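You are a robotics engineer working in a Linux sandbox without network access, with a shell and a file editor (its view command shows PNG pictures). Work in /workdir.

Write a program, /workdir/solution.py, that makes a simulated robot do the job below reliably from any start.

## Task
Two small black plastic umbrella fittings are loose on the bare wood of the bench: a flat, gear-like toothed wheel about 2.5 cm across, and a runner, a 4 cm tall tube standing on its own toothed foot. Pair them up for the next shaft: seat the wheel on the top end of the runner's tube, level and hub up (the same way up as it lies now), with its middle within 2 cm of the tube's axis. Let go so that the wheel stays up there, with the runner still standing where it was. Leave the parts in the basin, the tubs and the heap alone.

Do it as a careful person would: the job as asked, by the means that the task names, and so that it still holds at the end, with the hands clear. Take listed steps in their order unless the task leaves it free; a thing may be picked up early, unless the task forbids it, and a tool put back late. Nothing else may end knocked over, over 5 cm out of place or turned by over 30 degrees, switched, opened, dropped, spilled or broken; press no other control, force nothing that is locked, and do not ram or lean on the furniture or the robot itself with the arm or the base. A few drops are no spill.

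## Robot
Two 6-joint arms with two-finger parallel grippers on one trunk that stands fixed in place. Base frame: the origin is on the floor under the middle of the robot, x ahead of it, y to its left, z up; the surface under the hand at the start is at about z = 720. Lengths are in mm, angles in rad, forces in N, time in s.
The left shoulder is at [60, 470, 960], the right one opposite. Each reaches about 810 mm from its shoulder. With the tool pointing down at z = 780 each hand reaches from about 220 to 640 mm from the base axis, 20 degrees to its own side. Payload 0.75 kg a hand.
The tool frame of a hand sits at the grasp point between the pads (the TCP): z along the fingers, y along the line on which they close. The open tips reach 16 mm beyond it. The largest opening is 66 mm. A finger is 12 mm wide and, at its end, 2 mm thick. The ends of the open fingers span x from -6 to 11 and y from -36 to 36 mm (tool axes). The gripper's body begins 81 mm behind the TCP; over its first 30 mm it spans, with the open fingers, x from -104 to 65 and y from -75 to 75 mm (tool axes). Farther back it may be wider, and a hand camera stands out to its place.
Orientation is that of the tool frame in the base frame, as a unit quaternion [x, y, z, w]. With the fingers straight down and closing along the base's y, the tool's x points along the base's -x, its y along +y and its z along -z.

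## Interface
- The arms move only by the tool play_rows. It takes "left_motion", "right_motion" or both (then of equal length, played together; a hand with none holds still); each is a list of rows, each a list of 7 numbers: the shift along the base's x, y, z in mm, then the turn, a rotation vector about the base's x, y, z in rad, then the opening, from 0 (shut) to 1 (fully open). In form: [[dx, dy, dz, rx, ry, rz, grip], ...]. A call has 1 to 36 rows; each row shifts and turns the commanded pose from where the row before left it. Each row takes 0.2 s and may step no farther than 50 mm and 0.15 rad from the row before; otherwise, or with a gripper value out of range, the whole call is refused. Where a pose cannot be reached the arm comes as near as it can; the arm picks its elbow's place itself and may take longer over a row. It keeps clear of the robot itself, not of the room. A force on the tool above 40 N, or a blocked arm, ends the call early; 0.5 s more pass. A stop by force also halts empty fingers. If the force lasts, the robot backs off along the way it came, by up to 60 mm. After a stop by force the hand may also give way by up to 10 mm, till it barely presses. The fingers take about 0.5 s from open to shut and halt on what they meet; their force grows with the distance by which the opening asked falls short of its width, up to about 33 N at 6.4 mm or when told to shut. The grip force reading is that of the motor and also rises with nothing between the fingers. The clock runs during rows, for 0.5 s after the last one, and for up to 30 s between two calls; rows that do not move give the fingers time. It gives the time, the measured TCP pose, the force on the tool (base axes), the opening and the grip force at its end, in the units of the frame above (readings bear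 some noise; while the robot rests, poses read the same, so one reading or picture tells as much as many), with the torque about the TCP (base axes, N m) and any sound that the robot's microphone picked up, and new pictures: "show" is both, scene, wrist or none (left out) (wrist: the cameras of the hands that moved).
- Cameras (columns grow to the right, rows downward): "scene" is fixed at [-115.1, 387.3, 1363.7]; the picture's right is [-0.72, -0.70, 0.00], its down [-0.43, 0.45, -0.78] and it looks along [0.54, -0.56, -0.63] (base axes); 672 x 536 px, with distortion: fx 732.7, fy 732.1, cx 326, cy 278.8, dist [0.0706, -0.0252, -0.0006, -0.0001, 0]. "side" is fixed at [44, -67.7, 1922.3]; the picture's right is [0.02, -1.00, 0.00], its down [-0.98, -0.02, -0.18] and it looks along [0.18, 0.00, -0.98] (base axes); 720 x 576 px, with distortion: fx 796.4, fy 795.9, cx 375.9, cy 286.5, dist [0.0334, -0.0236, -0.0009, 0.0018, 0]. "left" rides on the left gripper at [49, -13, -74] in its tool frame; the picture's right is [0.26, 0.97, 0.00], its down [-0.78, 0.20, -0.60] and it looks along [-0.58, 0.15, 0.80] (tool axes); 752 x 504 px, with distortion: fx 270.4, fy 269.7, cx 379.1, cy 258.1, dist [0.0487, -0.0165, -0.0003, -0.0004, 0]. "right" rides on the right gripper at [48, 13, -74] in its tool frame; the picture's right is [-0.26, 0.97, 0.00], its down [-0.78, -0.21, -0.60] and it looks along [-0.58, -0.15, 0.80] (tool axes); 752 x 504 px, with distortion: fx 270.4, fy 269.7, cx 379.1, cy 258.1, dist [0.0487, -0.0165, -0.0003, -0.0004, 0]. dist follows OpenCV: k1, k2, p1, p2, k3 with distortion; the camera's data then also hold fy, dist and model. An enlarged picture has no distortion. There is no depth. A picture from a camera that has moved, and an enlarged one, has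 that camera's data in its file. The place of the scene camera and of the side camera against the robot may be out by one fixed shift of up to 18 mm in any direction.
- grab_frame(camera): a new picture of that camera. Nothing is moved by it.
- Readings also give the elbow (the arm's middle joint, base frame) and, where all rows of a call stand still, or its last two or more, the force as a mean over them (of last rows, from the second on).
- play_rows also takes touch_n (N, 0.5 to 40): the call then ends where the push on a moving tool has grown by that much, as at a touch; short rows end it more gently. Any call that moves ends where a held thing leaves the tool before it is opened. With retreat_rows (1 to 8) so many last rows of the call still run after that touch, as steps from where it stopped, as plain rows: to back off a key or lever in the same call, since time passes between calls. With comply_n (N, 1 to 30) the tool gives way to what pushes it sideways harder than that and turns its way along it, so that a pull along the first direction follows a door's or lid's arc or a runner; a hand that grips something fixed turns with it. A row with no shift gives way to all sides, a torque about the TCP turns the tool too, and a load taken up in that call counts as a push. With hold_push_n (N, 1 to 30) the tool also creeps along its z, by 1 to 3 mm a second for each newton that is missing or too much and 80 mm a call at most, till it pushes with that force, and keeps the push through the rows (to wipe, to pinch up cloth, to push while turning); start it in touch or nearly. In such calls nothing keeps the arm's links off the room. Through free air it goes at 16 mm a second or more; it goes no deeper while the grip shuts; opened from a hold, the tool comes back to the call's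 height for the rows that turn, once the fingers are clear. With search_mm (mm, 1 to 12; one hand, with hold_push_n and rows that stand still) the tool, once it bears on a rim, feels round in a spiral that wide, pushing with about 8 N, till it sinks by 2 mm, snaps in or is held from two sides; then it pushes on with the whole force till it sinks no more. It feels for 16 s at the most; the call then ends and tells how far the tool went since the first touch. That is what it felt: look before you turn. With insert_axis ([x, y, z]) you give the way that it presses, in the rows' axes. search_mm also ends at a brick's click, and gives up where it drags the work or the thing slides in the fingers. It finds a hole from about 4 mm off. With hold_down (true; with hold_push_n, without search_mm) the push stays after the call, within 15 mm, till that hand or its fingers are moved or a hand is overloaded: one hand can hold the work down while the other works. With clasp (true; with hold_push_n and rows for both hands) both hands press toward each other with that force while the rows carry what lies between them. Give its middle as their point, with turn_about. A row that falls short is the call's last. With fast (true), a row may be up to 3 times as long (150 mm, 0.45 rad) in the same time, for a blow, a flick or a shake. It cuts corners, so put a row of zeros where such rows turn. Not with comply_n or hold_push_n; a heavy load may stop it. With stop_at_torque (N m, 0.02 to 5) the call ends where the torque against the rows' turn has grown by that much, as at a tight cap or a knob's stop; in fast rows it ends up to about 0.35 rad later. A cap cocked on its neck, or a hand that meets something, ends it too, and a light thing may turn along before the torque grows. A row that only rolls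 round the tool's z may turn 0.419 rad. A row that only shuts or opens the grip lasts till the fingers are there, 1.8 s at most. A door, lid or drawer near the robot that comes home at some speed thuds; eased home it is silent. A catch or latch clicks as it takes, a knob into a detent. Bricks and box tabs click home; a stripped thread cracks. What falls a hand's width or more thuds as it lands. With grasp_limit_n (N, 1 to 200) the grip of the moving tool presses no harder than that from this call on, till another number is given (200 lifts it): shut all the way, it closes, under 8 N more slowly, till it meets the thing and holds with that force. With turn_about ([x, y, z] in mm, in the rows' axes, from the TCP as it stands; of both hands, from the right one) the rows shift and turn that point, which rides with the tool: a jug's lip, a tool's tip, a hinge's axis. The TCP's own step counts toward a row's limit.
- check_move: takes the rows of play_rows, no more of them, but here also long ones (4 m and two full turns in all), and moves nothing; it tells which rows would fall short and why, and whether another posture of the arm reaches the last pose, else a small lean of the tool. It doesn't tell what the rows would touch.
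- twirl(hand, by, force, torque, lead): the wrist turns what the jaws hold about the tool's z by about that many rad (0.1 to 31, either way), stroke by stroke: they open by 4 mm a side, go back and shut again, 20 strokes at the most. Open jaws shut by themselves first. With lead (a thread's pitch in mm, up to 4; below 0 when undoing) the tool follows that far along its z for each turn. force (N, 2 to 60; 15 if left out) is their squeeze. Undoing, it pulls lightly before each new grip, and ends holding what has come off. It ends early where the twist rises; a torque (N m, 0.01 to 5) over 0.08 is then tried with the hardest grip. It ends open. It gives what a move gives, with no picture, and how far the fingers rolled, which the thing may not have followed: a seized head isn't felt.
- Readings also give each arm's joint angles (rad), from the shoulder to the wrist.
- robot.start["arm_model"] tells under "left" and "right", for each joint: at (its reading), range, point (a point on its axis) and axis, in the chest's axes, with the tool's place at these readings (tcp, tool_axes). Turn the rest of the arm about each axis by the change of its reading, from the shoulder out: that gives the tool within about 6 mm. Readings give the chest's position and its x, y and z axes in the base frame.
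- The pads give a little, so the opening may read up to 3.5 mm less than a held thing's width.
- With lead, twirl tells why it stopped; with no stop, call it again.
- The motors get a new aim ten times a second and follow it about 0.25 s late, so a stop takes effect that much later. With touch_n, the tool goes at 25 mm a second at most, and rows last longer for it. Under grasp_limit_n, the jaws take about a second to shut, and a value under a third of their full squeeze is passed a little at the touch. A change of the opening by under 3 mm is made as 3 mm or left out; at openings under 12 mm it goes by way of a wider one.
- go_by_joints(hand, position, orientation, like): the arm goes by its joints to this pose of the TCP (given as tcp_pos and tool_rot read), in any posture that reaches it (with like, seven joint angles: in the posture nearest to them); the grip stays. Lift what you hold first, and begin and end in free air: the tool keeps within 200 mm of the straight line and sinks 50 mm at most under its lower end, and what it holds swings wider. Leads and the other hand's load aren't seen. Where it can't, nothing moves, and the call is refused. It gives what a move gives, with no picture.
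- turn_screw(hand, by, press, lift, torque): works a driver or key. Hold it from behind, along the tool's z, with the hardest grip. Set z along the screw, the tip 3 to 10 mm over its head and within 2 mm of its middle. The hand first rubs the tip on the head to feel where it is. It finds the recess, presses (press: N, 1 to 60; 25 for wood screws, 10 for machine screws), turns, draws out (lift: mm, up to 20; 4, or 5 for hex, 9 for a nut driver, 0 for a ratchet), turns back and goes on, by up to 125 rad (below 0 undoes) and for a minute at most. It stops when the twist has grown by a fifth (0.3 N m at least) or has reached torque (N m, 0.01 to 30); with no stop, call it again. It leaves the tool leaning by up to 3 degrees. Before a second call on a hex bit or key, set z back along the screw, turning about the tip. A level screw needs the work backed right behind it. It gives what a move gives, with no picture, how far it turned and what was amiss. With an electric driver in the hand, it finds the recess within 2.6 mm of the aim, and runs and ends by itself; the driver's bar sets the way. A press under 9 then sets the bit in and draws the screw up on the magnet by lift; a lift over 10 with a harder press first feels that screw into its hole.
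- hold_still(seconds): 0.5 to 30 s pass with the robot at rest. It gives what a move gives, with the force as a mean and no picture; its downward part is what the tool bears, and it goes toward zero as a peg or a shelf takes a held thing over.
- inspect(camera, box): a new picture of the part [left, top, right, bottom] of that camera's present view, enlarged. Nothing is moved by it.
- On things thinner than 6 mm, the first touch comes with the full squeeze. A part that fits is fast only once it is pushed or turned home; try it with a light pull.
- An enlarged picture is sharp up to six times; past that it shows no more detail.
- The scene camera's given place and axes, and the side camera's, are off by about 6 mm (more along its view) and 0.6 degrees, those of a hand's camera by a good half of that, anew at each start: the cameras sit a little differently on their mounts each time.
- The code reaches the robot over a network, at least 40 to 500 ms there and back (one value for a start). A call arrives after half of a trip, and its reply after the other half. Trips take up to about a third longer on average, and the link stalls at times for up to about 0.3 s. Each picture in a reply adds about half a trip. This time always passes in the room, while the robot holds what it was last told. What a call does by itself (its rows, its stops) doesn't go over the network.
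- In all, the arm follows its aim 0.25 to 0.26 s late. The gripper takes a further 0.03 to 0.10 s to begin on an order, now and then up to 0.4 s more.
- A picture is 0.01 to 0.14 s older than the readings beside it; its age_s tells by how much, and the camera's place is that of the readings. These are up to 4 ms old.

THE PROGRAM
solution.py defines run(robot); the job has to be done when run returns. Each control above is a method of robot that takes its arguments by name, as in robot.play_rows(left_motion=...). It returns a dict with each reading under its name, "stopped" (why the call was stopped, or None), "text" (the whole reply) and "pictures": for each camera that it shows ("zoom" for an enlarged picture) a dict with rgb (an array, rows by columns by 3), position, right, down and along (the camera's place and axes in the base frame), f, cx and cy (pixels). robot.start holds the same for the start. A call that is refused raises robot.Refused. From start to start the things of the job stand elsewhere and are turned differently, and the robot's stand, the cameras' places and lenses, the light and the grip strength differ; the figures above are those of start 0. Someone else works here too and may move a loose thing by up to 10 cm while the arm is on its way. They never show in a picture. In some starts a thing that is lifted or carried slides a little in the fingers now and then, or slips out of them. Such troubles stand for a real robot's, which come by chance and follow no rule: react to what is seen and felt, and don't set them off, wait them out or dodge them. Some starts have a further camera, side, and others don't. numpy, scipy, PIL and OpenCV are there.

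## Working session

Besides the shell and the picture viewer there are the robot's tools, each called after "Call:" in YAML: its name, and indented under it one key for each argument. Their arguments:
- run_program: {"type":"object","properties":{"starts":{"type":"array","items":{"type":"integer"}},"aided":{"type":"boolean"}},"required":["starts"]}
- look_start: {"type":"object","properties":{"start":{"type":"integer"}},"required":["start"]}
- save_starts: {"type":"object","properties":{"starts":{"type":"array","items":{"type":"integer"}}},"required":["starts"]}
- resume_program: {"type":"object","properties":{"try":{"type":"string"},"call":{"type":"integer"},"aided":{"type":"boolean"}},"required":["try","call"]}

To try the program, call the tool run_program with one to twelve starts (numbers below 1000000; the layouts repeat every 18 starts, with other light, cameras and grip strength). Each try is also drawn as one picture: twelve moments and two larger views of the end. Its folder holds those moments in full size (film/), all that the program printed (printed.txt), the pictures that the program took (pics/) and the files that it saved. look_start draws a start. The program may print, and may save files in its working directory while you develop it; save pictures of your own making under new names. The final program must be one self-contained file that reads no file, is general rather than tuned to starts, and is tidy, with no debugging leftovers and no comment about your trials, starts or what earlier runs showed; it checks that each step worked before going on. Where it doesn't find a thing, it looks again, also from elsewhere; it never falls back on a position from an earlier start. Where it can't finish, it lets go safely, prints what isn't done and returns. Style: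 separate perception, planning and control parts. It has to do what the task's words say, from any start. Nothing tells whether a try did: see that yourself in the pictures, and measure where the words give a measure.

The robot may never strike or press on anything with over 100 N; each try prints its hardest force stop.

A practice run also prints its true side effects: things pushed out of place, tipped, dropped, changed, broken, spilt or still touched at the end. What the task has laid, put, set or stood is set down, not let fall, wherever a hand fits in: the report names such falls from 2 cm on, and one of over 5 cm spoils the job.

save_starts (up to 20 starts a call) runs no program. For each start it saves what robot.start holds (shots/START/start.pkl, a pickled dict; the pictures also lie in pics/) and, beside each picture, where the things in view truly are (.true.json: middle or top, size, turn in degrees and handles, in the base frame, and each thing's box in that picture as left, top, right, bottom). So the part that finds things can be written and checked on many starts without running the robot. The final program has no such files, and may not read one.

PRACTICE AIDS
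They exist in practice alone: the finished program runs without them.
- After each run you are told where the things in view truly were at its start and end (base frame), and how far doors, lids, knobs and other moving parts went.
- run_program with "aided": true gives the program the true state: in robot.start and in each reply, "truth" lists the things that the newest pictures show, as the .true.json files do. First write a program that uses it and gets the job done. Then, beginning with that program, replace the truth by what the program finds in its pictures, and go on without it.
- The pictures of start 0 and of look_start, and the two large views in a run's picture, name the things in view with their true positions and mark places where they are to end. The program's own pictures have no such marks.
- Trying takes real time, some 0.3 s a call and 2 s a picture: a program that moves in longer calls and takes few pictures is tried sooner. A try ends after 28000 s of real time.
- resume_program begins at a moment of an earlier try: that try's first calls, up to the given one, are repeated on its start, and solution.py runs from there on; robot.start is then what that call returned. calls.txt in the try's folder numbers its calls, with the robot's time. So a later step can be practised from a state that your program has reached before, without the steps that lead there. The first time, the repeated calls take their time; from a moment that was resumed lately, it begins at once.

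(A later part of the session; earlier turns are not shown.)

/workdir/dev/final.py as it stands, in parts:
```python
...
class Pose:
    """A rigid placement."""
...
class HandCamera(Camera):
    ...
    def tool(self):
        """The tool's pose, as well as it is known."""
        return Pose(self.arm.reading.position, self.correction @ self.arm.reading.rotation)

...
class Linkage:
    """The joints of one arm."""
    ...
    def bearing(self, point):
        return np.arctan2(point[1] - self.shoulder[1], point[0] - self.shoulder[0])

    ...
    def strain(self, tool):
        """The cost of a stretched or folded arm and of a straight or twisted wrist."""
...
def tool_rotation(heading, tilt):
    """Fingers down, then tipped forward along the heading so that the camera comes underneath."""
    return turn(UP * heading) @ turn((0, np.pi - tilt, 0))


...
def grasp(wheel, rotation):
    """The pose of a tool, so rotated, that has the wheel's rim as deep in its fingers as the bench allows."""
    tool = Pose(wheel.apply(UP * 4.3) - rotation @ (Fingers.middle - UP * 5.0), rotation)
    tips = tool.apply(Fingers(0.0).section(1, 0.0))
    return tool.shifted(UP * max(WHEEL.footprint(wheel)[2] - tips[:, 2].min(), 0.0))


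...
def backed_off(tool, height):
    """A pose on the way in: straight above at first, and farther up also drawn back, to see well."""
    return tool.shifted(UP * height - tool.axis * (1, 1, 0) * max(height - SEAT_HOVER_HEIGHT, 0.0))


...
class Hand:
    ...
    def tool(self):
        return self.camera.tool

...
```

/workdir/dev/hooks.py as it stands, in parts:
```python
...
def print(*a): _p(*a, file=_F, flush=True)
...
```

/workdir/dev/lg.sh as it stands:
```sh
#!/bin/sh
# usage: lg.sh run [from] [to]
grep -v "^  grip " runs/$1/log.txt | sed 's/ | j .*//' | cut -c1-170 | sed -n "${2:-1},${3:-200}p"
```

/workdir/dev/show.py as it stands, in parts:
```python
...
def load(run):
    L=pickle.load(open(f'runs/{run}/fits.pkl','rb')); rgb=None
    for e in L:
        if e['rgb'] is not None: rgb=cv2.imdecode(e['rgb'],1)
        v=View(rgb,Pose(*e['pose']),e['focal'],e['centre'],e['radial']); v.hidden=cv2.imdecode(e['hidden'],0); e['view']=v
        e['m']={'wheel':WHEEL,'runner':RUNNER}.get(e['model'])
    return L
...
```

```bash
cd /workdir; grep -v "^  \[\|^  grip\|^ move" runs/021_start59/log.txt | cut -c1-170; echo; dev/lg.sh 021_start59 1 400 | sed -n 28,125p | cut -c1-125
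```

```text
 sweep left to [380. 420. 940.] n 17 miss [-0.5 -1.4 16.7] [0.5 1.8 0.2]
 sweep right to [ 380. -420.  940.] n 10 miss [-0.9  0.8 18.1] [-0.3  1.5  0.2]
plan right tilt 18 cost 0.6 swivel -0 [435.5  -0.4 720. ] lean 0 lt 18 [ 393.5 -176.7  720. ] clutter 0
 sweep right to [426.5 -11.7 807.7] n 20 miss [-3.4 -7.1 15.9] [-1.1  0.9 -0.1]
 calib True [-3.8  1.3  1.4] [ 0.2 -0.   0.3]
 grip call 11 t 18.4 [(66.1, 0.0), (36.0, 0.1)]
Trying again: the hand didn't settle where it was wanted.
plan right tilt 30 cost 3.2 swivel -0 [482.5  34.8 716. ] lean 0 lt 30 [ 393.5 -176.7  720. ] clutter 0
 sweep right to [466.3  15.4 803.8] n 9 miss [-19.5 -22.   -2.5] [-2.7  2.7 -0.1]
 grip call 57 t 68.2 [(66.1, 0.1), (36.0, 0.1)]
 grip call 83 t 96.2 [(66.1, 0.1), (23.2, 19.1)]
STOPPED 86 stopped in row 17 (right hand): the held thing left the tool; the commanded pose is now the measured one
Trying again: the right arm was stopped: stopped in row 17 (right hand): the held thing left the tool; the commanded pose is now the measured one.
 grip call 87 t 104.7 [(66.1, 0.1), (0.0, 9.7)]
 grip call 88 t 105.8 [(66.1, 0.0), (36.0, 0.0)]
plan right tilt 18 cost 1.1 swivel -75 [ 316.3 -209.5  720. ] lean 0 lt 18 [ 397.7 -171.9  719.7] clutter 0
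 sweep right to [ 303.8 -202.4  807.7] n 5 miss [ 0.7 -4.6 15.2] [-1.9  0.8 -0.2]
 grip call 96 t 115.3 [(66.1, 0.1), (36.0, 0.1)]
 grip call 117 t 134.5 [(66.1, 0.2), (23.0, 19.0)]
 sweep right to [ 398.8 -176.   806.1] n 7 miss [-4.5 -4.  20.2] [-0.9  0.7 -0. ]
 grip call 132 t 149.0 [(66.1, 0.0), (36.0, 0.2)]
 seated? True [-0.   0.1  0.2] 0.1 deg q 0.56 (flip 0.38) 0.53
 sweep right to [ 380. -420.  940.] n 14 miss [-2.9 -0.8 12.6] [-0.6  2.2 -0.1]
 seated? True [-0.1 -0.   0.4] 0.1 deg q 0.55 (flip 0.36) 0.45
The wheel is seated on the runner.
calls 136 time 155.2

  [16] fit_e wheel q 0.56 at [478.7  36.7 717.5] d [0.5 0.3 0.4] lean 0.1 px/mm 10.5 0.1s
 move [11.4 10.5  5.3] [ 1.6 -1.1 -0.1] -> miss [ -5.2  -6.4 -12.4] [-0.8  0.9 -0. ]
  [17] fit_e wheel q 0.56 at [478.1  36.8 717.3] d [-0.6  0.1 -0.2] lean 0.1 px/mm 10.5 0.1s
 move [ 0.   0.  11.5] [-0.  0. -0.] -> miss [-2.7 -3.6 -1.2] [-0.6  0.4 -0.1]
  [18] fit_e wheel q 0.57 at [478.4  36.6 717.3] d [ 0.3 -0.2 -0.1] lean 0.1 px/mm 10.4 0.1s
 move [7.6 9.9 1.9] [ 1.4 -1.2  0.1] -> miss [ -4.5  -6.5 -11.6] [-0.9  0.7 -0.2]
  [19] fit_e wheel q 0.56 at [477.7  36.4 717.4] d [-0.6 -0.2  0.2] lean 0.1 px/mm 10.6 0.1s
 move [0.  0.  9.8] [ 0.  0. -0.] -> miss [-1.5 -2.2 -1.5] [-0.6  0.5  0.2]
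  [20] fit_e wheel q 0.56 at [478.2  36.7 717.2] d [ 0.4  0.3 -0.2] lean 0.2 px/mm 10.4 0.1s
 move [5.8 8.8 3.3] [ 1.6 -1.1 -0. ] -> miss [-2.7 -3.3 -9.5] [-0.   0.2 -0.2]
  [21] fit_e wheel q 0.56 at [478.1  36.7 717.4] d [-0.1  0.1  0.2] lean 0.0 px/mm 10.5 0.1s
 move [2.6 3.4 0.4] [ 0.  -0.2  0.2] -> miss [-4.1 -5.6 -8.4] [-0.2  0.3 -0.2]
  [22] fit_e wheel q 0.54 at [478.4  36.7 717.1] d [ 0.3 -0.  -0.3] lean 0.1 px/mm 10.5 0.1s
 move [ 0.  0. 14.] [ 0. -0.  0.] -> miss [-3.  -3.8 -0.1] [-0.3  0.1 -0.2]
  [23] fit_e wheel q 0.57 at [478.4  36.7 717.2] d [-0.1 -0.1  0.1] lean 0.1 px/mm 10.5 0.1s
 move [7.4 9.3 3.5] [ 0.4 -0.4  0.4] -> miss [ -7.4 -10.  -17.2] [-1.5  1.3 -0.3]
  [24] fit_e wheel q 0.54 at [478.6  36.4 717.4] d [ 0.2 -0.2  0.2] lean 0.1 px/mm 10.6 0.1s
 move [ 0.   0.  17.4] [ 0. -0.  0.] -> miss [-3.8 -4.5 -3.4] [-0.8  0.6 -0. ]
  [25] fit_e wheel q 0.56 at [479.1  36.6 717.3] d [ 0.5  0.1 -0.1] lean 0.1 px/mm 10.5 0.1s
 move [11.8 14.4  3.4] [ 2.2 -2.   0.4] -> miss [ -9.3 -12.3 -17.1] [-2.1  1.7 -0. ]
  [26] fit_e wheel q 0.55 at [478.8  36.5 717.8] d [-0.3 -0.1  0.5] lean 0.0 px/mm 10.6 0.1s
 move [ 0.   0.  17.6] [-0.  0. -0.] -> miss [-6.4 -7.2 -3.4] [-1.1  0.9  0.1]
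  [27] fit_e wheel q 0.56 at [479.3  36.2 717.2] d [ 0.5 -0.3 -0.6] lean 0.2 px/mm 10.5 0.1s
 move [15.9 19.2  2.8] [ 3.  -2.7 -0. ] -> miss [-11.1 -15.7 -17.4] [-2.9  2.4 -0.7]
  [28] fit_e wheel q 0.55 at [478.7  36.1 717.6] d [-0.5 -0.2  0.3] lean 0.1 px/mm 10.7 0.1s
 move [ 0.   0.  17.7] [-0. -0.  0.] -> miss [-10.4 -12.1  -9.6] [-1.9  1.5  0.2]
  [29] fit_e wheel q 0.56 at [479.8  35.9 717.5] d [ 1.1 -0.2 -0. ] lean 0.1 px/mm 10.7 0.1s
 move [0.  0.  9.6] [ 0.  0. -0.] -> miss [ -8.5  -9.8 -12.5] [-2.   1.7 -0. ]
  [30] fit_e wheel q 0.56 at [480.4  35.2 717.7] d [ 0.7 -0.7  0.2] lean 0.2 px/mm 10.8 0.1s
 move [ 0.   0.  12.7] [ 0.  0. -0.] -> miss [-3.6 -4.7 -7.1] [-1.2  0.8  0.1]
Trying again: the hand didn't settle where it was wanted.
 move [ 0.  0. 60.] [ 0. -0. -0.] -> miss [-14.5 -16.1  -2.3] [-1.   1.2 -0.3]
  [31] find_ runner q 0.25 at [478.3  30.3 722.3] d [-3.  -2.1  2.3] lean 0.5 px/mm 4.6 0.3s
  [32] find_ wheel q 0.55 at [482.8  34.5 715.9] d [ 1.5  2.1 -4.1] lean 0.3 px/mm 4.4 0.2s
  [33] fit_e wheel q 0.37 at [481.7  33.5 726.5] d [-1.  -1.   1.6] lean 179.3 px/mm 4.6 0.0s
  [34] fit_e wheel q 0.37 at [481.7  33.5 726.5] d [-1.  -1.   1.6] lean 179.3 px/mm 4.6 0.0s
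  [35] fit_e runner q 0.25 at [478.3  30.3 722.3] d [-4.5 -4.2  6.5] lean 0.5 px/mm 4.6 0.1s
plan right tilt 30 cost 3.2 swivel -0 [482.5  34.8 716. ] lean 0 lt 30 [ 393.5 -176.7  720. ] clutter 0
 sweep right to [466.3  15.4 803.8] n 9 miss [-19.5 -22.   -2.5] [-2.7  2.7 -0.1]
 grip call 57 t 68.2 [(66.1, 0.1), (36.0, 0.1)]
  [36] fit_e wheel q 0.58 at [479.8  38.3 717.1] d [-2.7  3.5  1.2] lean 1.4 px/mm 9.3 0.1s
 move [ 23.7  30.7 -13.9] [ 3.7 -1.8  0. ] -> miss [-14.5 -17.2  -8.1] [-1.7  1.6  0. ]
  [37] fit_e wheel q 0.57 at [479.7  36.9 716.8] d [-1.4  0.1 -0.1] lean 0.2 px/mm 10.7 0.1s
 move [ 22.2  28.1 -25.9] [ 1.6 -1.4 -0. ] -> miss [-15.8 -18.  -16.3] [-2.5  2.3 -0.3]
  [38] fit_e wheel q 0.53 at [479.1  36.6 717.2] d [-0.8 -0.4  0.3] lean 0.0 px/mm 11.2 0.1s
 move [ 0.   0.  15.8] [-0.  0. -0.] -> miss [-14.5 -16.6 -14.4] [-2.5  1.9  0.2]
  [39] fit_e wheel q 0.52 at [480.2  36.1 717.7] d [ 1.1 -0.5  0.5] lean 0.3 px/mm 11.1 0.1s
 move [ 0.   0.  14.8] [ 0. -0. -0.] -> miss [-11.4 -13.1 -14.4] [-2.   1.9 -0. ]
  [40] fit_e wheel q 0.50 at [481.3  35.5 717.8] d [ 1.2 -0.6  0.2] lean 0.1 px/mm 10.6 0.1s
 move [ 0.   0.  14.6] [ 0. -0.  0.] -> miss [-7.1 -8.7 -9.1] [-1.3  1.1  0. ]
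  [41] fit_e wheel q 0.51 at [482.   35.  717.7] d [ 0.7 -0.5 -0.1] lean 0.1 px/mm 9.8 0.1s
 move [0.  0.  8.9] [-0. -0.  0.] -> miss [-5.5 -4.9 -6.3] [-0.7  0.9  0.1]
  [42] fit_e wheel q 0.51 at [482.3  35.  717.8] d [ 0.4 -0.   0.2] lean 0.1 px/mm 9.4 0.1s
 move [56.6 59.3  6.5] [ 8.7 -8.7  0. ] -> miss [ -4.5  -4.7 -11.1] [-1.   0.7 -0.1]
  [43] fit_e wheel q 0.54 at [478.1  37.7 717.2] d [-4.2  2.7 -0.5] lean 0.5 px/mm 10.9 0.1s
 move [0.  0.  8.4] [ 0. -0.  0.] -> miss [-4.6 -6.1 -3. ] [-0.8  0.6 -0. ]
  [44] fit_e wheel q 0.56 at [478.7  37.1 717.2] d [ 0.4 -0.5 -0.1] lean 0.1 px/mm 10.7 0.1s
 move [ 5.6 12.9  5.1] [ 2.  -0.7  0.1] -> miss [-4.  -3.8 -4.3] [-0.1  0.5  0.1]
  [45] fit_e wheel q 0.53 at [478.7  37.3 717.3] d [-0.   0.1  0.1] lean 0.3 px/mm 10.6 0.1s
 move [ 4.   3.8 -2. ] [ 0.4 -0.4 -0.1] -> miss [-4.  -2.8 -2.2] [-0.5  0.4 -0. ]
  [46] fit_e wheel q 0.53 at [478.3  37.5 717.1] d [-0.5  0.4 -0.2] lean 0.1 px/mm 10.7 0.1s
 move [3.6 3.2 0.6] [ 0.4 -0.3  0. ] -> miss [-1.4 -1.5 -1.7] [-0.1  0.3  0.2]
  [47] fit_e wheel q 0.53 at [477.9  37.6 717. ] d [-0.4  0.  -0.2] lean 0.1 px/mm 10.7 0.1s
 move [ 1.   1.5 -8.3] [ 0.  -0.4 -0.2] -> miss [-0.3  0.8  0.7] [ 0.5 -0.3 -0. ]
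  [48] fit_e wheel q 0.52 at [477.7  37.3 717.3] d [-0.2 -0.4  0.3] lean 0.2 px/mm 10.8 0.1s
 grip call 83 t 96.2 [(66.1, 0.1), (23.2, 19.1)]
  [49] track wheel q 0.52 at [477.   38.7 717.5] d [-1.7 -0.7  0.1] lean 0.4 px/mm 11.0 0.1s
 move [ 0.   0.  69.4] [ 0. -0.  0.] -> miss [-2.1 -2.4 -7.4] [-1.1  0.6  0.2]
STOPPED 86 stopped in row 17 (right hand): the held thing left the tool; the commanded pose is now the measured one
Trying again: the right arm was stopped: stopped in row 17 (right hand): the held thing left the tool; the commanded pose is 
 grip call 87 t 104.7 [(66.1, 0.1), (0.0, 9.7)]
 grip call 88 t 105.8 [(66.1, 0.0), (36.0, 0.0)]
  [50] find_ runner q 0.56 at [ 402.4 -170.6  720.9] d [-1.1  1.   0.9] lean 2.7 px/mm 4.5 0.2s
  [51] find_ wheel q 0.06 at [ 429.6 -190.8  686.7] d [ 26.1 -19.2 -33.3] lean 0.2 px/mm 3.4 0.2s
  [52] _ff wheel q 0.00 at [ 403.5 -171.6  720. ] d [0. 0. 0.] lean 0.0 px/mm 4.5 1.1s
  [53] fit_e wheel q 0.06 at [ 442.  -195.6  678.6] d [ 12.5  -4.8 -17.1] lean 179.2 px/mm 3.1 0.0s
  [54] find_ runner q 0.56 at [ 397.9 -172.   719.7] d [-37.3   5.5  -0.3] lean 0.1 px/mm 5.6 0.2s
  [55] find_ wheel q 0.03 at [ 490.3 -174.3  676.4] d [ 55.1   3.2 -43.6] lean 0.8 px/mm 3.3 0.2s
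  [56] _ff wheel q 0.00 at [ 435.2 -177.4  720. ] d [0. 0. 0.] lean 0.0 px/mm 4.5 0.9s
  [57] fit_e wheel q 0.04 at [ 496.9 -173.6  679.1] d [ 6.5  0.6 -6.3] lean 179.3 px/mm 3.3 0.0s
  [58] find_ runner q 0.27 at [ 331.8 -187.7  741.2] d [15.6 22.8 21.2] lean 0.2 px/mm 5.3 0.3s
  [59] find_ wheel q 0.53 at [ 314.4 -212.1  717.4] d [-1.7 -1.6 -2.6] lean 0.2 px/mm 5.1 0.2s
  [60] fit_e wheel q 0.35 at [ 318.9 -205.9  732.6] d [4.5 6.3 6.2] lean 179.9 px/mm 5.2 0.0s
  [61] fit_e wheel q 0.35 at [ 318.9 -205.9  732.6] d [4.5 6.3 6.2] lean 179.9 px/mm 5.2 0.0s
  [62] fit_e runner q 0.27 at [ 332.  -187.4  741.6] d [17.6 24.8 24.2] lean 0.3 px/mm 5.3 0.1s
plan right tilt 18 cost 1.1 swivel -75 [ 316.3 -209.5  720. ] lean 0 lt 18 [ 397.7 -171.9  719.7] clutter 0
 sweep right to [ 303.8 -202.4  807.7] n 5 miss [ 0.7 -4.6 15.2] [-1.9  0.8 -0.2]
 grip call 96 t 115.3 [(66.1, 0.1), (36.0, 0.1)]
  [63] fit_e wheel q 0.57 at [ 317.8 -206.1  718.2] d [ 1.5  3.4 -1.8] lean 0.6 px/mm 9.6 0.1s
  [64] find_ runner q 0.50 at [ 398.9 -176.   719.4] d [ 1.5  0.6 -0.6] lean 0.3 px/mm 4.9 0.2s
  [65] fit_e wheel q 0.35 at [ 406.  -176.7  712.5] d [ 7.2 -0.7 -6.9] lean 0.2 px/mm 4.7 0.1s
 move [  5.4   6.5 -34.2] [ 1.4 -0.5  0.1] -> miss [-0.4 -1.7  0.6] [-0.3 -0.  -0.1]
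  [66] fit_e wheel q 0.56 at [ 317.7 -205.   718.8] d [-0.   0.1  0.6] lean 0.3 px/mm 9.9 0.1s
 move [  7.6  -2.4 -30.7] [ 0.3 -0.2  0.1] -> miss [ 0.1  1.  -0.1] [ 0.5  0.  -0.1]
  [67] fit_e wheel q 0.54 at [ 317.1 -204.7  718.9] d [-0.2  0.3  0.1] lean 0.2 px/mm 10.2 0.1s
 move [ -0.2  -0.7 -15.4] [-0.5  0.1  0.1] -> miss [1.6 2.4 0.7] [ 0.3 -0.1 -0. ]
  [68] fit_e wheel q 0.52 at [ 317.2 -204.3  719. ] d [-0.1  0.3  0.1] lean 0.1 px/mm 10.4 0.1s
 move [-1.7 -2.1 -1.4] [-0.3  0.1  0. ] -> miss [1.6 1.9 1.2] [ 0.1 -0.1  0.1]
```

```bash
cd /workdir; grep "^ move\|^ sweep\|Trying" runs/021_start59/log.txt | sed -n 3,42p | cut -c1-250; python3 - <<'EOF'
import pickle,numpy as np
np.set_printoptions(precision=3,suppress=True,linewidth=200)
M=pickle.load(open('runs/021_start59/moves.pkl','rb'))
for i,m in enumerate(M[:36]): print(i,np.array(m['q']),np.round(m['lagc'][:3],1),np.round(m['lag']*1e3))
EOF
```

```text
 sweep right to [426.5 -11.7 807.7] n 20 miss [-3.4 -7.1 15.9] [-1.1  0.9 -0.1]
 move [  8.6  14.2 -36.2] [ 0.8  0.  -0. ] -> miss [-1.8 -1.2 -2. ] [-0.4  0.3 -0. ] | j [  1 107 -70  11 -47  -3] jm [-1.4 -0.9 -3.8  1.3 -3.6 -2.2] b [ -1 -29 -12   1  -3  -2] p [ 3 23  7  4  5  4]
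 move [  6.4   7.9 -29.3] [ 0.4 -0.   0. ] -> miss [-0.3  0.1 -0.7] [ 0.2 -0.1  0.2] | j [ -2  84 -57   7 -33  -5] jm [ 0.4  1.  -5.5 -3.9  7.9  6. ] b [  0 -28 -15  -1   2   2] p [ 3 23  7  4  4  3]
 move [45.7 31.6 -2.4] [-0.6  0.2 -0.2] -> miss [-3.4 -2.1 -1.2] [0. 0. 0.] | j [ -27  206 -416    0  220  -21] jm [ -1.9  31.6 -68.3  -0.5  36.5  -1. ] b [ -1 -14 -29  -1  16   1] p [ 3 28 12  4  8  4]
 move [ 0.8  3.6 -8.8] [ 0.3 -0.2 -0. ] -> miss [-7.2 -6.3 -6.9] [-0.8  0.4  0.1] | j [  3  37 -43   1   0   3] jm [ -3.6  36.4 -95.    4.4  42.2  -3.2] b [ -3   0 -43  -1  18   0] p [ 3 32 12  4  8  3]
 move [ 0.   0.  17.1] [-0.  0. -0.] -> miss [-3.7 -4.4 -5. ] [-0.9  0.6  0.1] | j [  0 -36  15   0  21   0] jm [ -0.8   7.4 -28.9   2.7   2.8   0.1] b [ -3   3 -55  -1  19   0] p [ 3 31  8  4  9  3]
 move [11.4 10.5  5.3] [ 1.6 -1.1 -0.1] -> miss [ -5.2  -6.4 -12.4] [-0.8  0.9 -0. ] | j [  -4   54 -122    3   33   -2] jm [  1.   11.4 -61.9  -3.3  29.    1.9] b [ -2   8 -68  -2  31   1] p [ 3 33 12  3  9  3]
 move [ 0.   0.  11.5] [-0.  0. -0.] -> miss [-2.7 -3.6 -1.2] [-0.6  0.4 -0.1] | j [  0 -24   9   0  15   0] jm [ -0.1  16.1 -34.6   1.6   6.7  -1.3] b [ -2  14 -80  -2  34   0] p [ 3 30  8  3  9  3]
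 move [7.6 9.9 1.9] [ 1.4 -1.2  0.1] -> miss [ -4.5  -6.5 -11.6] [-0.9  0.7 -0.2] | j [  1  47 -96   0  16   0] jm [  0.6  12.2 -60.8   1.6  28.3  -2.9] b [ -2  19 -92  -2  45   0] p [ 3 32 12  3  9  3]
 move [0.  0.  9.8] [ 0.  0. -0.] -> miss [-1.5 -2.2 -1.5] [-0.6  0.5  0.2] | j [  0 -20   8   0  13   0] jm [  0.4  -1.2  -0.4  -0.  -12.    4. ] b [ -2  19 -92  -2  40   0] p [ 3 32 12  3  7  3]
 move [5.8 8.8 3.3] [ 1.6 -1.1 -0. ] -> miss [-2.7 -3.3 -9.5] [-0.   0.2 -0.2] | j [  1  29 -64   4   1   0] jm [  0.5  12.3 -56.8  -2.6  41.4  -1.8] b [  -2   24 -104   -3   43    0] p [ 3 34 12  3  8  3]
 move [2.6 3.4 0.4] [ 0.  -0.2  0.2] -> miss [-4.1 -5.6 -8.4] [-0.2  0.3 -0.2] | j [  1  31 -63  -3  30  -2] jm [  1.1  28.  -85.3  -2.1  51.5  -1.3] b [  -2   34 -115   -4   55    0] p [ 3 38 12  3  9  3]
 move [ 0.  0. 14.] [ 0. -0.  0.] -> miss [-3.  -3.8 -0.1] [-0.3  0.1 -0.2] | j [  0 -30  12   0  17   0] jm [ -0.6  26.5 -53.2   2.7  21.1  -3.9] b [  -2   45 -127   -4   63    0] p [ 3 34  8  3  9  3]
 move [7.4 9.3 3.5] [ 0.4 -0.4  0.4] -> miss [ -7.4 -10.  -17.2] [-1.5  1.3 -0.3] | j [   0   62 -136    1   63   -6] jm [  0.9  11.8 -77.3   0.9  30.5  -4.7] b [  -2   49 -138   -3   75   -2] p [ 3 36 12  3  9  4]
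 move [ 0.   0.  17.4] [ 0. -0.  0.] -> miss [-3.8 -4.5 -3.4] [-0.8  0.6 -0. ] | j [  0 -37  15   0  22   0] jm [ -0.3  12.2 -33.7   0.8   3.5  -1.2] b [  -2   54 -150   -3   76   -2] p [ 3 34  8  3  9  4]
 move [11.8 14.4  3.4] [ 2.2 -2.   0.4] -> miss [ -9.3 -12.3 -17.1] [-2.1  1.7 -0. ] | j [   0   59 -123   -1   11   -6] jm [  0.8  18.7 -89.    1.2  23.2   0. ] b [  -2   61 -161   -3   85   -2] p [ 3 37 12  3  9  4]
 move [ 0.   0.  17.6] [-0.  0. -0.] -> miss [-6.4 -7.2 -3.4] [-1.1  0.9  0.1] | j [  0 -37  14   0  22   0] jm [ -0.4  28.  -64.7  -0.1  12.3   0.9] b [  -2   71 -172   -3   89   -2] p [ 3 33  8  3  9  4]
 move [15.9 19.2  2.8] [ 3.  -2.7 -0. ] -> miss [-11.1 -15.7 -17.4] [-2.9  2.4 -0.7] | j [   1   75 -151   -2    6    2] jm [  1.4  21.3 -93.1   3.9   6.1 -12.8] b [  -2   79 -184   -2   91   -6] p [ 3 36 12  3  9  2]
 move [ 0.   0.  17.7] [-0. -0.  0.] -> miss [-10.4 -12.1  -9.6] [-1.9  1.5  0.2] | j [  0 -37  14   0  23   0] jm [ -0.4  31.7 -92.5   0.1  18.2   3.6] b [  -2   90 -195   -2   98   -6] p [ 3 32  8  3  9  2]
 move [0.  0.  9.6] [ 0.  0. -0.] -> miss [ -8.5  -9.8 -12.5] [-2.   1.7 -0. ] | j [  0 -18   4   0  14   0] jm [  0.    0.9 -41.2  -1.3  -5.5  -0.2] b [  -2   91 -206   -2   96   -6] p [ 3 31  3  3  8  2]
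 move [ 0.   0.  12.7] [ 0.  0. -0.] -> miss [-3.6 -4.7 -7.1] [-1.2  0.8  0.1] | j [  0 -24   5   0  19   0] jm [-0.1 -7.  -8.6  1.9 -9.5  0.1] b [  -2   88 -209   -2   93   -6] p [ 3 32  2  3  7  2]
Trying again: the hand didn't settle where it was wanted.
 move [ 0.  0. 60.] [ 0. -0. -0.] -> miss [-14.5 -16.1  -2.3] [-1.   1.2 -0.3] | j [   0 -112   17    0   95    1] jm [  -0.2   72.6 -148.9   -3.9   49.    -3.5] b [  0  -6 -32  -1  22  -1] p [ 3 18  2  4  9  4]
 sweep right to [466.3  15.4 803.8] n 9 miss [-19.5 -22.   -2.5] [-2.7  2.7 -0.1]
 move [ 23.7  30.7 -13.9] [ 3.7 -1.8  0. ] -> miss [-14.5 -17.2  -8.1] [-1.7  1.6  0. ] | j [  -3  120 -161   30  -29  -20] jm [   0.7   42.2 -102.9   -5.7   19.7    4.9] b [  0  11 -48  -4  33   1] p [ 3 23  6  3  6  3]
 move [ 22.2  28.1 -25.9] [ 1.6 -1.4 -0. ] -> miss [-15.8 -18.  -16.3] [-2.5  2.3 -0.3] | j [   2  153 -198   -3    7    5] jm [ -0.8  24.3 -94.4  -1.6  10.7  -5.5] b [  0  23 -62  -5  39  -1] p [ 3 27 11  3  8  2]
 move [ 0.   0.  15.8] [-0.  0. -0.] -> miss [-14.5 -16.6 -14.4] [-2.5  1.9  0.2] | j [  0 -33  10  -1  24   1] jm [ -1.   18.  -78.1   1.3   4.9   1.9] b [  0  31 -76  -4  41  -1] p [ 3 24  6  3  8  2]
 move [ 0.   0.  14.8] [ 0. -0. -0.] -> miss [-11.4 -13.1 -14.4] [-2.   1.9 -0. ] | j [  0 -31   7  -1  24   1] jm [  0.3   2.6 -50.3  -4.1  -0.6   2.1] b [  0  32 -89  -5  40   0] p [ 3 24  2  4  8  3]
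 move [ 0.   0.  14.6] [ 0. -0.  0.] -> miss [-7.1 -8.7 -9.1] [-1.3  1.1  0. ] | j [  0 -31   6  -1  25   2] jm [  0.4   2.4 -34.4  -0.9   3.    1.6] b [   0   33 -101   -5   42    0] p [ 3 23  2  4  9  3]
 move [0.  0.  8.9] [-0. -0.  0.] -> miss [-5.5 -4.9 -6.3] [-0.7  0.9  0.1] | j [  0 -19   3  -1  16   1] jm [ -0.1  -0.3 -20.5  -8.    0.6   6.6] b [   0   33 -110   -6   42    2] p [ 3 23  2  4  9  3]
 move [56.6 59.3  6.5] [ 8.7 -8.7  0. ] -> miss [ -4.5  -4.7 -11.1] [-1.   0.7 -0.1] | j [  -4  136 -260  -21  -91    4] jm [ -1.8  -7.9 -17.7   6.5   4.5  -6.6] b [  -1   30 -117   -4   44   -1] p [ 3 22  4  3  8  2]
 move [0.  0.  8.4] [ 0. -0.  0.] -> miss [-4.6 -6.1 -3. ] [-0.8  0.6 -0. ] | j [  0 -18   5   0  12   0] jm [  0.3  14.7 -36.4   1.8   5.   -0.7] b [  -1   36 -129   -4   46   -1] p [ 3 20  2  3  9  2]
 move [ 5.6 12.9  5.1] [ 2.  -0.7  0.1] -> miss [-4.  -3.8 -4.3] [-0.1  0.5  0.1] | j [  3  24 -58  19  -1  -8] jm [  1.    9.2 -32.9 -12.1  16.2  10.8] b [   0   39 -140   -8   49    3] p [ 3 21  6  1  8  1]
 move [ 4.   3.8 -2. ] [ 0.4 -0.4 -0.1] -> miss [-4.  -2.8 -2.2] [-0.5  0.4 -0. ] | j [  0  21 -32  -4   2   5] jm [ -2.4   8.6 -22.5   1.8   3.1  -4.1] b [  -1   42 -149   -8   50    1] p [ 3 23 10  1  9  1]
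 move [3.6 3.2 0.6] [ 0.4 -0.3  0. ] -> miss [-1.4 -1.5 -1.7] [-0.1  0.3  0.2] | j [ -1  13 -26   2   4  -3] jm [ 1.4  2.1 -9.2 -9.2  2.  10.1] b [   0   43 -153  -11   50    5] p [ 3 23 11  1  9  1]
 move [ 1.   1.5 -8.3] [ 0.  -0.4 -0.2] -> miss [-0.3  0.8  0.7] [ 0.5 -0.3 -0. ] | j [  3  22 -14 -12 -14  12] jm [ -0.9   4.4 -10.   -2.   14.6  -0.3] b [   0   45 -156  -12   56    5] p [ 3 24 12  2  7  1]
 move [ 0.   0.  69.4] [ 0. -0.  0.] -> miss [-2.1 -2.4 -7.4] [-1.1  0.6  0.2] | j [   0 -150   54   -4   96    5] jm [ -0.9 -12.    5.    4.1 -15.3   0.4] b [   0   40 -154  -11   50    5] p [ 3 25 12  1  5  1]
Trying again: the right arm was stopped: stopped in row 17 (right hand): the held thing left the tool; the commanded pose is now the measured one.
 sweep right to [ 303.8 -202.4  807.7] n 5 miss [ 0.7 -4.6 15.2] [-1.9  0.8 -0.2]
 move [  5.4   6.5 -34.2] [ 1.4 -0.5  0.1] -> miss [-0.4 -1.7  0.6] [-0.3 -0.  -0.1] | j [  -6   93    6  -44 -114   62] jm [ 0.1  2.7 -3.2  2.1 -4.7 -2.4] b [  0 -26 -11   2  -4  -2] p [ 3 23  6  4  5  4]
0 [ 0.899  0.867  0.     1.161  0.009  0.822 -0.003] [ 4.6  7.  10.1] [  0.  -7. -16.   5.  -9.  -7.]
1 [ 0.895  0.953  0.     1.101  0.021  0.785 -0.014] [ 6.4  5.9 10.6] [ -3.  -6. -22.   2.  -1.  -0.]
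2 [ 0.873  1.227  0.     0.552  0.021  1.072 -0.03 ] [ 9.6  6.5 11.2] [  -5.   44. -122.   -1.   56.   -2.]
3 [ 0.88   1.225  0.     0.609  0.017  1.028 -0.023] [ 9.  10.4 11.3] [  -2.   46. -128.    4.   55.    1.]
4 [ 0.88   1.182  0.     0.654  0.014  1.045 -0.024] [12.  11.3 35. ] [ -4. -23. -64.   2.  31.   0.]
5 [ 0.874  1.23   0.     0.578  0.019  1.058 -0.026] [10.4  8.  10.7] [  -4.   51. -136.   -0.   62.   -1.]
6 [ 0.874  1.194  0.     0.616  0.017  1.068 -0.026] [12.1 11.9 34.4] [ -3.  -8. -93.  -1.  48.  -0.]
7 [ 0.874  1.232  0.     0.574  0.017  1.059 -0.024] [ 9.  10.  10.7] [  -1.   60. -156.   -1.   74.   -3.]
8 [ 0.874  1.213  0.     0.581  0.014  1.086 -0.024] [11.5 11.3 34.6] [ -2. -12. -85.  -2.  44.   4.]
9 [ 0.874  1.232  0.     0.572  0.023  1.045 -0.026] [ 8.4  9.2 10.2] [  -1.   64. -161.   -2.   83.   -0.]
10 [ 0.874  1.227  0.     0.607  0.021  1.018 -0.024] [10.3 10.7  8.4] [   0.   80. -190.   -8.   96.   -3.]
11 [ 0.874  1.173  0.     0.668  0.019  1.014 -0.023] [15.  15.2 34.8] [  -3.   21. -153.   -1.   83.   -3.]
12 [ 0.874  1.227  0.     0.604  0.017  1.051 -0.021] [12.5 13.7  8.7] [  -1.  101. -232.   -1.  113.   -8.]
13 [ 0.874  1.178  0.     0.651  0.017  1.07  -0.021] [14.9 14.9 33.9] [  -2.   23. -156.   -3.   85.   -3.]
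14 [ 0.874  1.223  0.     0.606  0.016  1.065 -0.026] [15.4 17.1 10. ] [  -1.  114. -262.   -3.  116.   -6.]
15 [ 0.874  1.157  0.     0.688  0.017  1.073 -0.028] [18.5 19.  34.1] [  -2.   43. -197.   -4.   97.   -1.]
16 [ 0.874  1.225  0.     0.599  0.01   1.089 -0.012] [17.9 21.3  7.2] [   0.  143. -311.   -2.  123.  -13.]
17 [ 0.874  1.148  0.     0.721  0.009  1.086 -0.016] [22.4 24.3 35.1] [  -2.   56. -228.   -2.  101.   -2.]
18 [ 0.874  1.129  0.     0.766  0.01   1.105 -0.016] [22.1 23.9 32.5] [  -2.   51. -211.   -3.   93.   -6.]
19 [ 0.874  1.108  0.     0.787  0.01   1.129 -0.016] [21.2 23.7 31.4] [  -2.   49. -205.   -0.   91.   -5.]
20 [ 0.874  0.934  0.     0.934  0.012  1.185 -0.01 ] [21.6 24.3 33.8] [  -0.   34. -179.   -5.   69.   -1.]
21 [ 0.871  0.878  0.     1.21   0.04   0.586 -0.026] [19.7 21.1 10.7] [  -2.   56. -138.   -3.   34.    1.]
22 [ 0.874  1.014  0.     1.084  0.035  0.6   -0.012] [17.6 22.4 10.7] [   2.   62. -158.   -8.   56.   -2.]
23 [ 0.874  0.96   0.     1.173  0.035  0.62  -0.014] [21.1 23.7 30.7] [  -1.   12. -126.   -5.   50.    2.]
24 [ 0.874  0.925  0.     1.234  0.037  0.642 -0.014] [20.3 23.1 29.4] [   0.    7. -116.  -10.   47.    3.]
25 [ 0.874  0.892  0.     1.271  0.033  0.668 -0.012] [20.3 23.5 28.4] [   0.   10. -120.   -8.   51.    3.]
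26 [ 0.874  0.874  0.     1.293  0.042  0.684 -0.017] [21.3 22.9 28.4] [  -0.    8. -119.  -15.   50.    9.]
27 [ 0.873  1.049  0.     1.002  0.017  0.606 -0.01 ] [20.6 19.7 11. ] [  -5.   68. -169.   -2.   57.   -4.]
28 [ 0.873  1.018  0.     1.044  0.014  0.613 -0.007] [21.  24.4 33.6] [  -0.   20. -144.   -2.   55.   -2.]
29 [ 0.874  1.033  0.     1.016  0.042  0.597 -0.023] [17.3 22.  11.3] [   3.   67. -168.  -15.   60.   10.]
30 [ 0.876  1.044  0.     1.011  0.037  0.593 -0.017] [20.1 19.9 10.6] [  -3.   69. -169.   -8.   59.   -0.]
31 [ 0.873  1.056  0.     0.991  0.049  0.597 -0.028] [19.6 19.8 11.1] [  -1.   69. -171.  -17.   62.   12.]
32 [ 0.878  1.075  0.     0.984  0.037  0.569 -0.016] [18.6 22.4 11.4] [   2.   71. -174.  -15.   56.    6.]
33 [0.881 0.958 0.    0.99  0.017 0.695 0.002] [22.  24.2 39.7] [  -1.   23. -161.   -6.   55.    3.]
34 [ 0.993  0.393  0.     2.08  -0.503  0.709  1.902] [3.  3.3 1.9] [-3. -3. -5. -3. -9.  3.]
35 [ 0.97   0.48   0.     2.079 -0.565  0.614  1.96 ] [2.8 2.4 2.1] [-1. -2. -6. -6. -0.  2.]
```

```bash
cd /workdir; cat > dev/t_lim.py <<'EOF'
import pickle,glob
exec(open('dev/final.py').read())
np.set_printoptions(precision=3,suppress=True,linewidth=200)
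st=pickle.load(open('shots/5/start.pkl','rb'))
print(st['arm_model']['right']['range'])
L=Linkage(st,'right'); print(L.lengths,L.shoulder)
def info(tool):
    upper,fore,hand=L.lengths; wrist=tool.position-hand*tool.axis; span=np.linalg.norm(wrist-L.shoulder)
    slope=np.arcsin((wrist-L.shoulder)[2]/span); rise=slope+np.arccos(min((upper**2+span**2-fore**2)/(2*upper*span),1))
    return span/(upper+fore),rise,L.strain(tool)
for p,t in (((435.5,-0.4,720),18),((478,36.7,717.5),18),((478,36.7,717.5),30)):
    g=grasp(Pose(p),tool_rotation(L.bearing(np.array((435.5,-0.4,720))),np.radians(t))); print(p,t,info(g),info(backed_off(g,15)),info(backed_off(g,70)))
ms=[];qs=[]
for f in sorted(glob.glob('runs/01[2-9]*/moves.pkl')+glob.glob('runs/02*/moves.pkl')):
    if '015' in f or 'start59' in f: continue
    for m in pickle.load(open(f,'rb')): ms.append((np.linalg.norm(m['cart'][:3]),f[5:16],np.round(m['step'][:3]),np.round(m['cart'][:3],1))); qs.append(m['q'])
print(len(ms),np.percentile([m[0] for m in ms],[50,90,99,100]))
for m in sorted(ms,key=lambda m:-m[0])[:12]: print(m)
qs=np.array(qs); print(qs.min(0),qs.max(0))
EOF
python3 dev/t_lim.py
```

```text
[[-3.05433, 3.05433], [-1.81514, 1.22173], [0.0, 0.0], [0.03491, 3.10669], [-3.05433, 3.05433], [-1.8326, 2.19911], [-3.05433, 3.05433]]
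[305.859 299.991 199.715] [  60.  -470.1  960. ]
(435.5, -0.4, 720) 18 (np.float64(0.891563377904049), np.float64(0.40509223800639316), np.float64(0.6255196726829948)) (np.float64(0.8904212363480952), np.float64(0.4353363195674752), np.float64(0.29037441438053413)) (np.float64(0.8692235196490135), np.float64(0.5831403184745496), np.float64(0.0))
(478, 36.7, 717.5) 18 (np.float64(0.9834200862687015), np.float64(0.12196065715627286), inf) (np.float64(0.9822807429232722), np.float64(0.15324294032062674), inf) (np.float64(0.9605307635066095), np.float64(0.339450096591113), inf)
(478, 36.7, 717.5) 30 (np.float64(0.9188591128999992), np.float64(0.308409509580999), np.float64(3.0441585509746685)) (np.float64(0.9168896407602604), np.float64(0.3402045178044957), np.float64(2.084442070672229)) (np.float64(0.8782685031068881), np.float64(0.5276517331856801), np.float64(0.23175456497891145))
682 [ 1.842  4.855  8.674 10.851]
(np.float64(10.851315616939074), '016_start39', array([  9.,   4., -28.]), array([-4.3,  3.4, -9.4]))
(np.float64(10.31018913502557), '012_start23', array([ 0.,  0., 25.]), array([5.5, 3.9, 7.8]))
(np.float64(10.042878221294206), '018_start7/', array([0., 0., 5.]), array([2.6, 4.1, 8.8]))
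(np.float64(9.753910491790702), '017_start3/', array([ 0.,  0., 28.]), array([ 4.1, -6. ,  6.5]))
(np.float64(9.167333309092639), '018_start5/', array([ 0.,  0., 25.]), array([1.8, 3.2, 8.4]))
(np.float64(8.720408666796846), '018_start12', array([ 0.,  0., 64.]), array([-0.7,  0.3, -8.7]))
(np.float64(8.674804214014253), '012_start30', array([ 0.,  0., 64.]), array([-0.2,  0.2, -8.7]))
(np.float64(8.674099376880568), '013_start44', array([ 0.,  0., 25.]), array([1.8, 6. , 6. ]))
(np.float64(8.62670273047586), '021_start57', array([ 0.,  0., 25.]), array([-2.5,  2.4, -7.9]))
(np.float64(8.624910641251734), '018_start12', array([0., 0., 5.]), array([4.2, 0.2, 7.5]))
(np.float64(8.583767575509397), '020_start48', array([ 0.,  0., 65.]), array([-0.1,  0. , -8.6]))
(np.float64(8.51880273277881), '020_start56', array([ 0.,  0., 25.]), array([3.5, 4.4, 6.4]))
[-0.178  0.236  0.     0.761 -1.051  0.45  -2.889] [1.173 1.089 0.    2.356 2.581 1.611 2.253]
```

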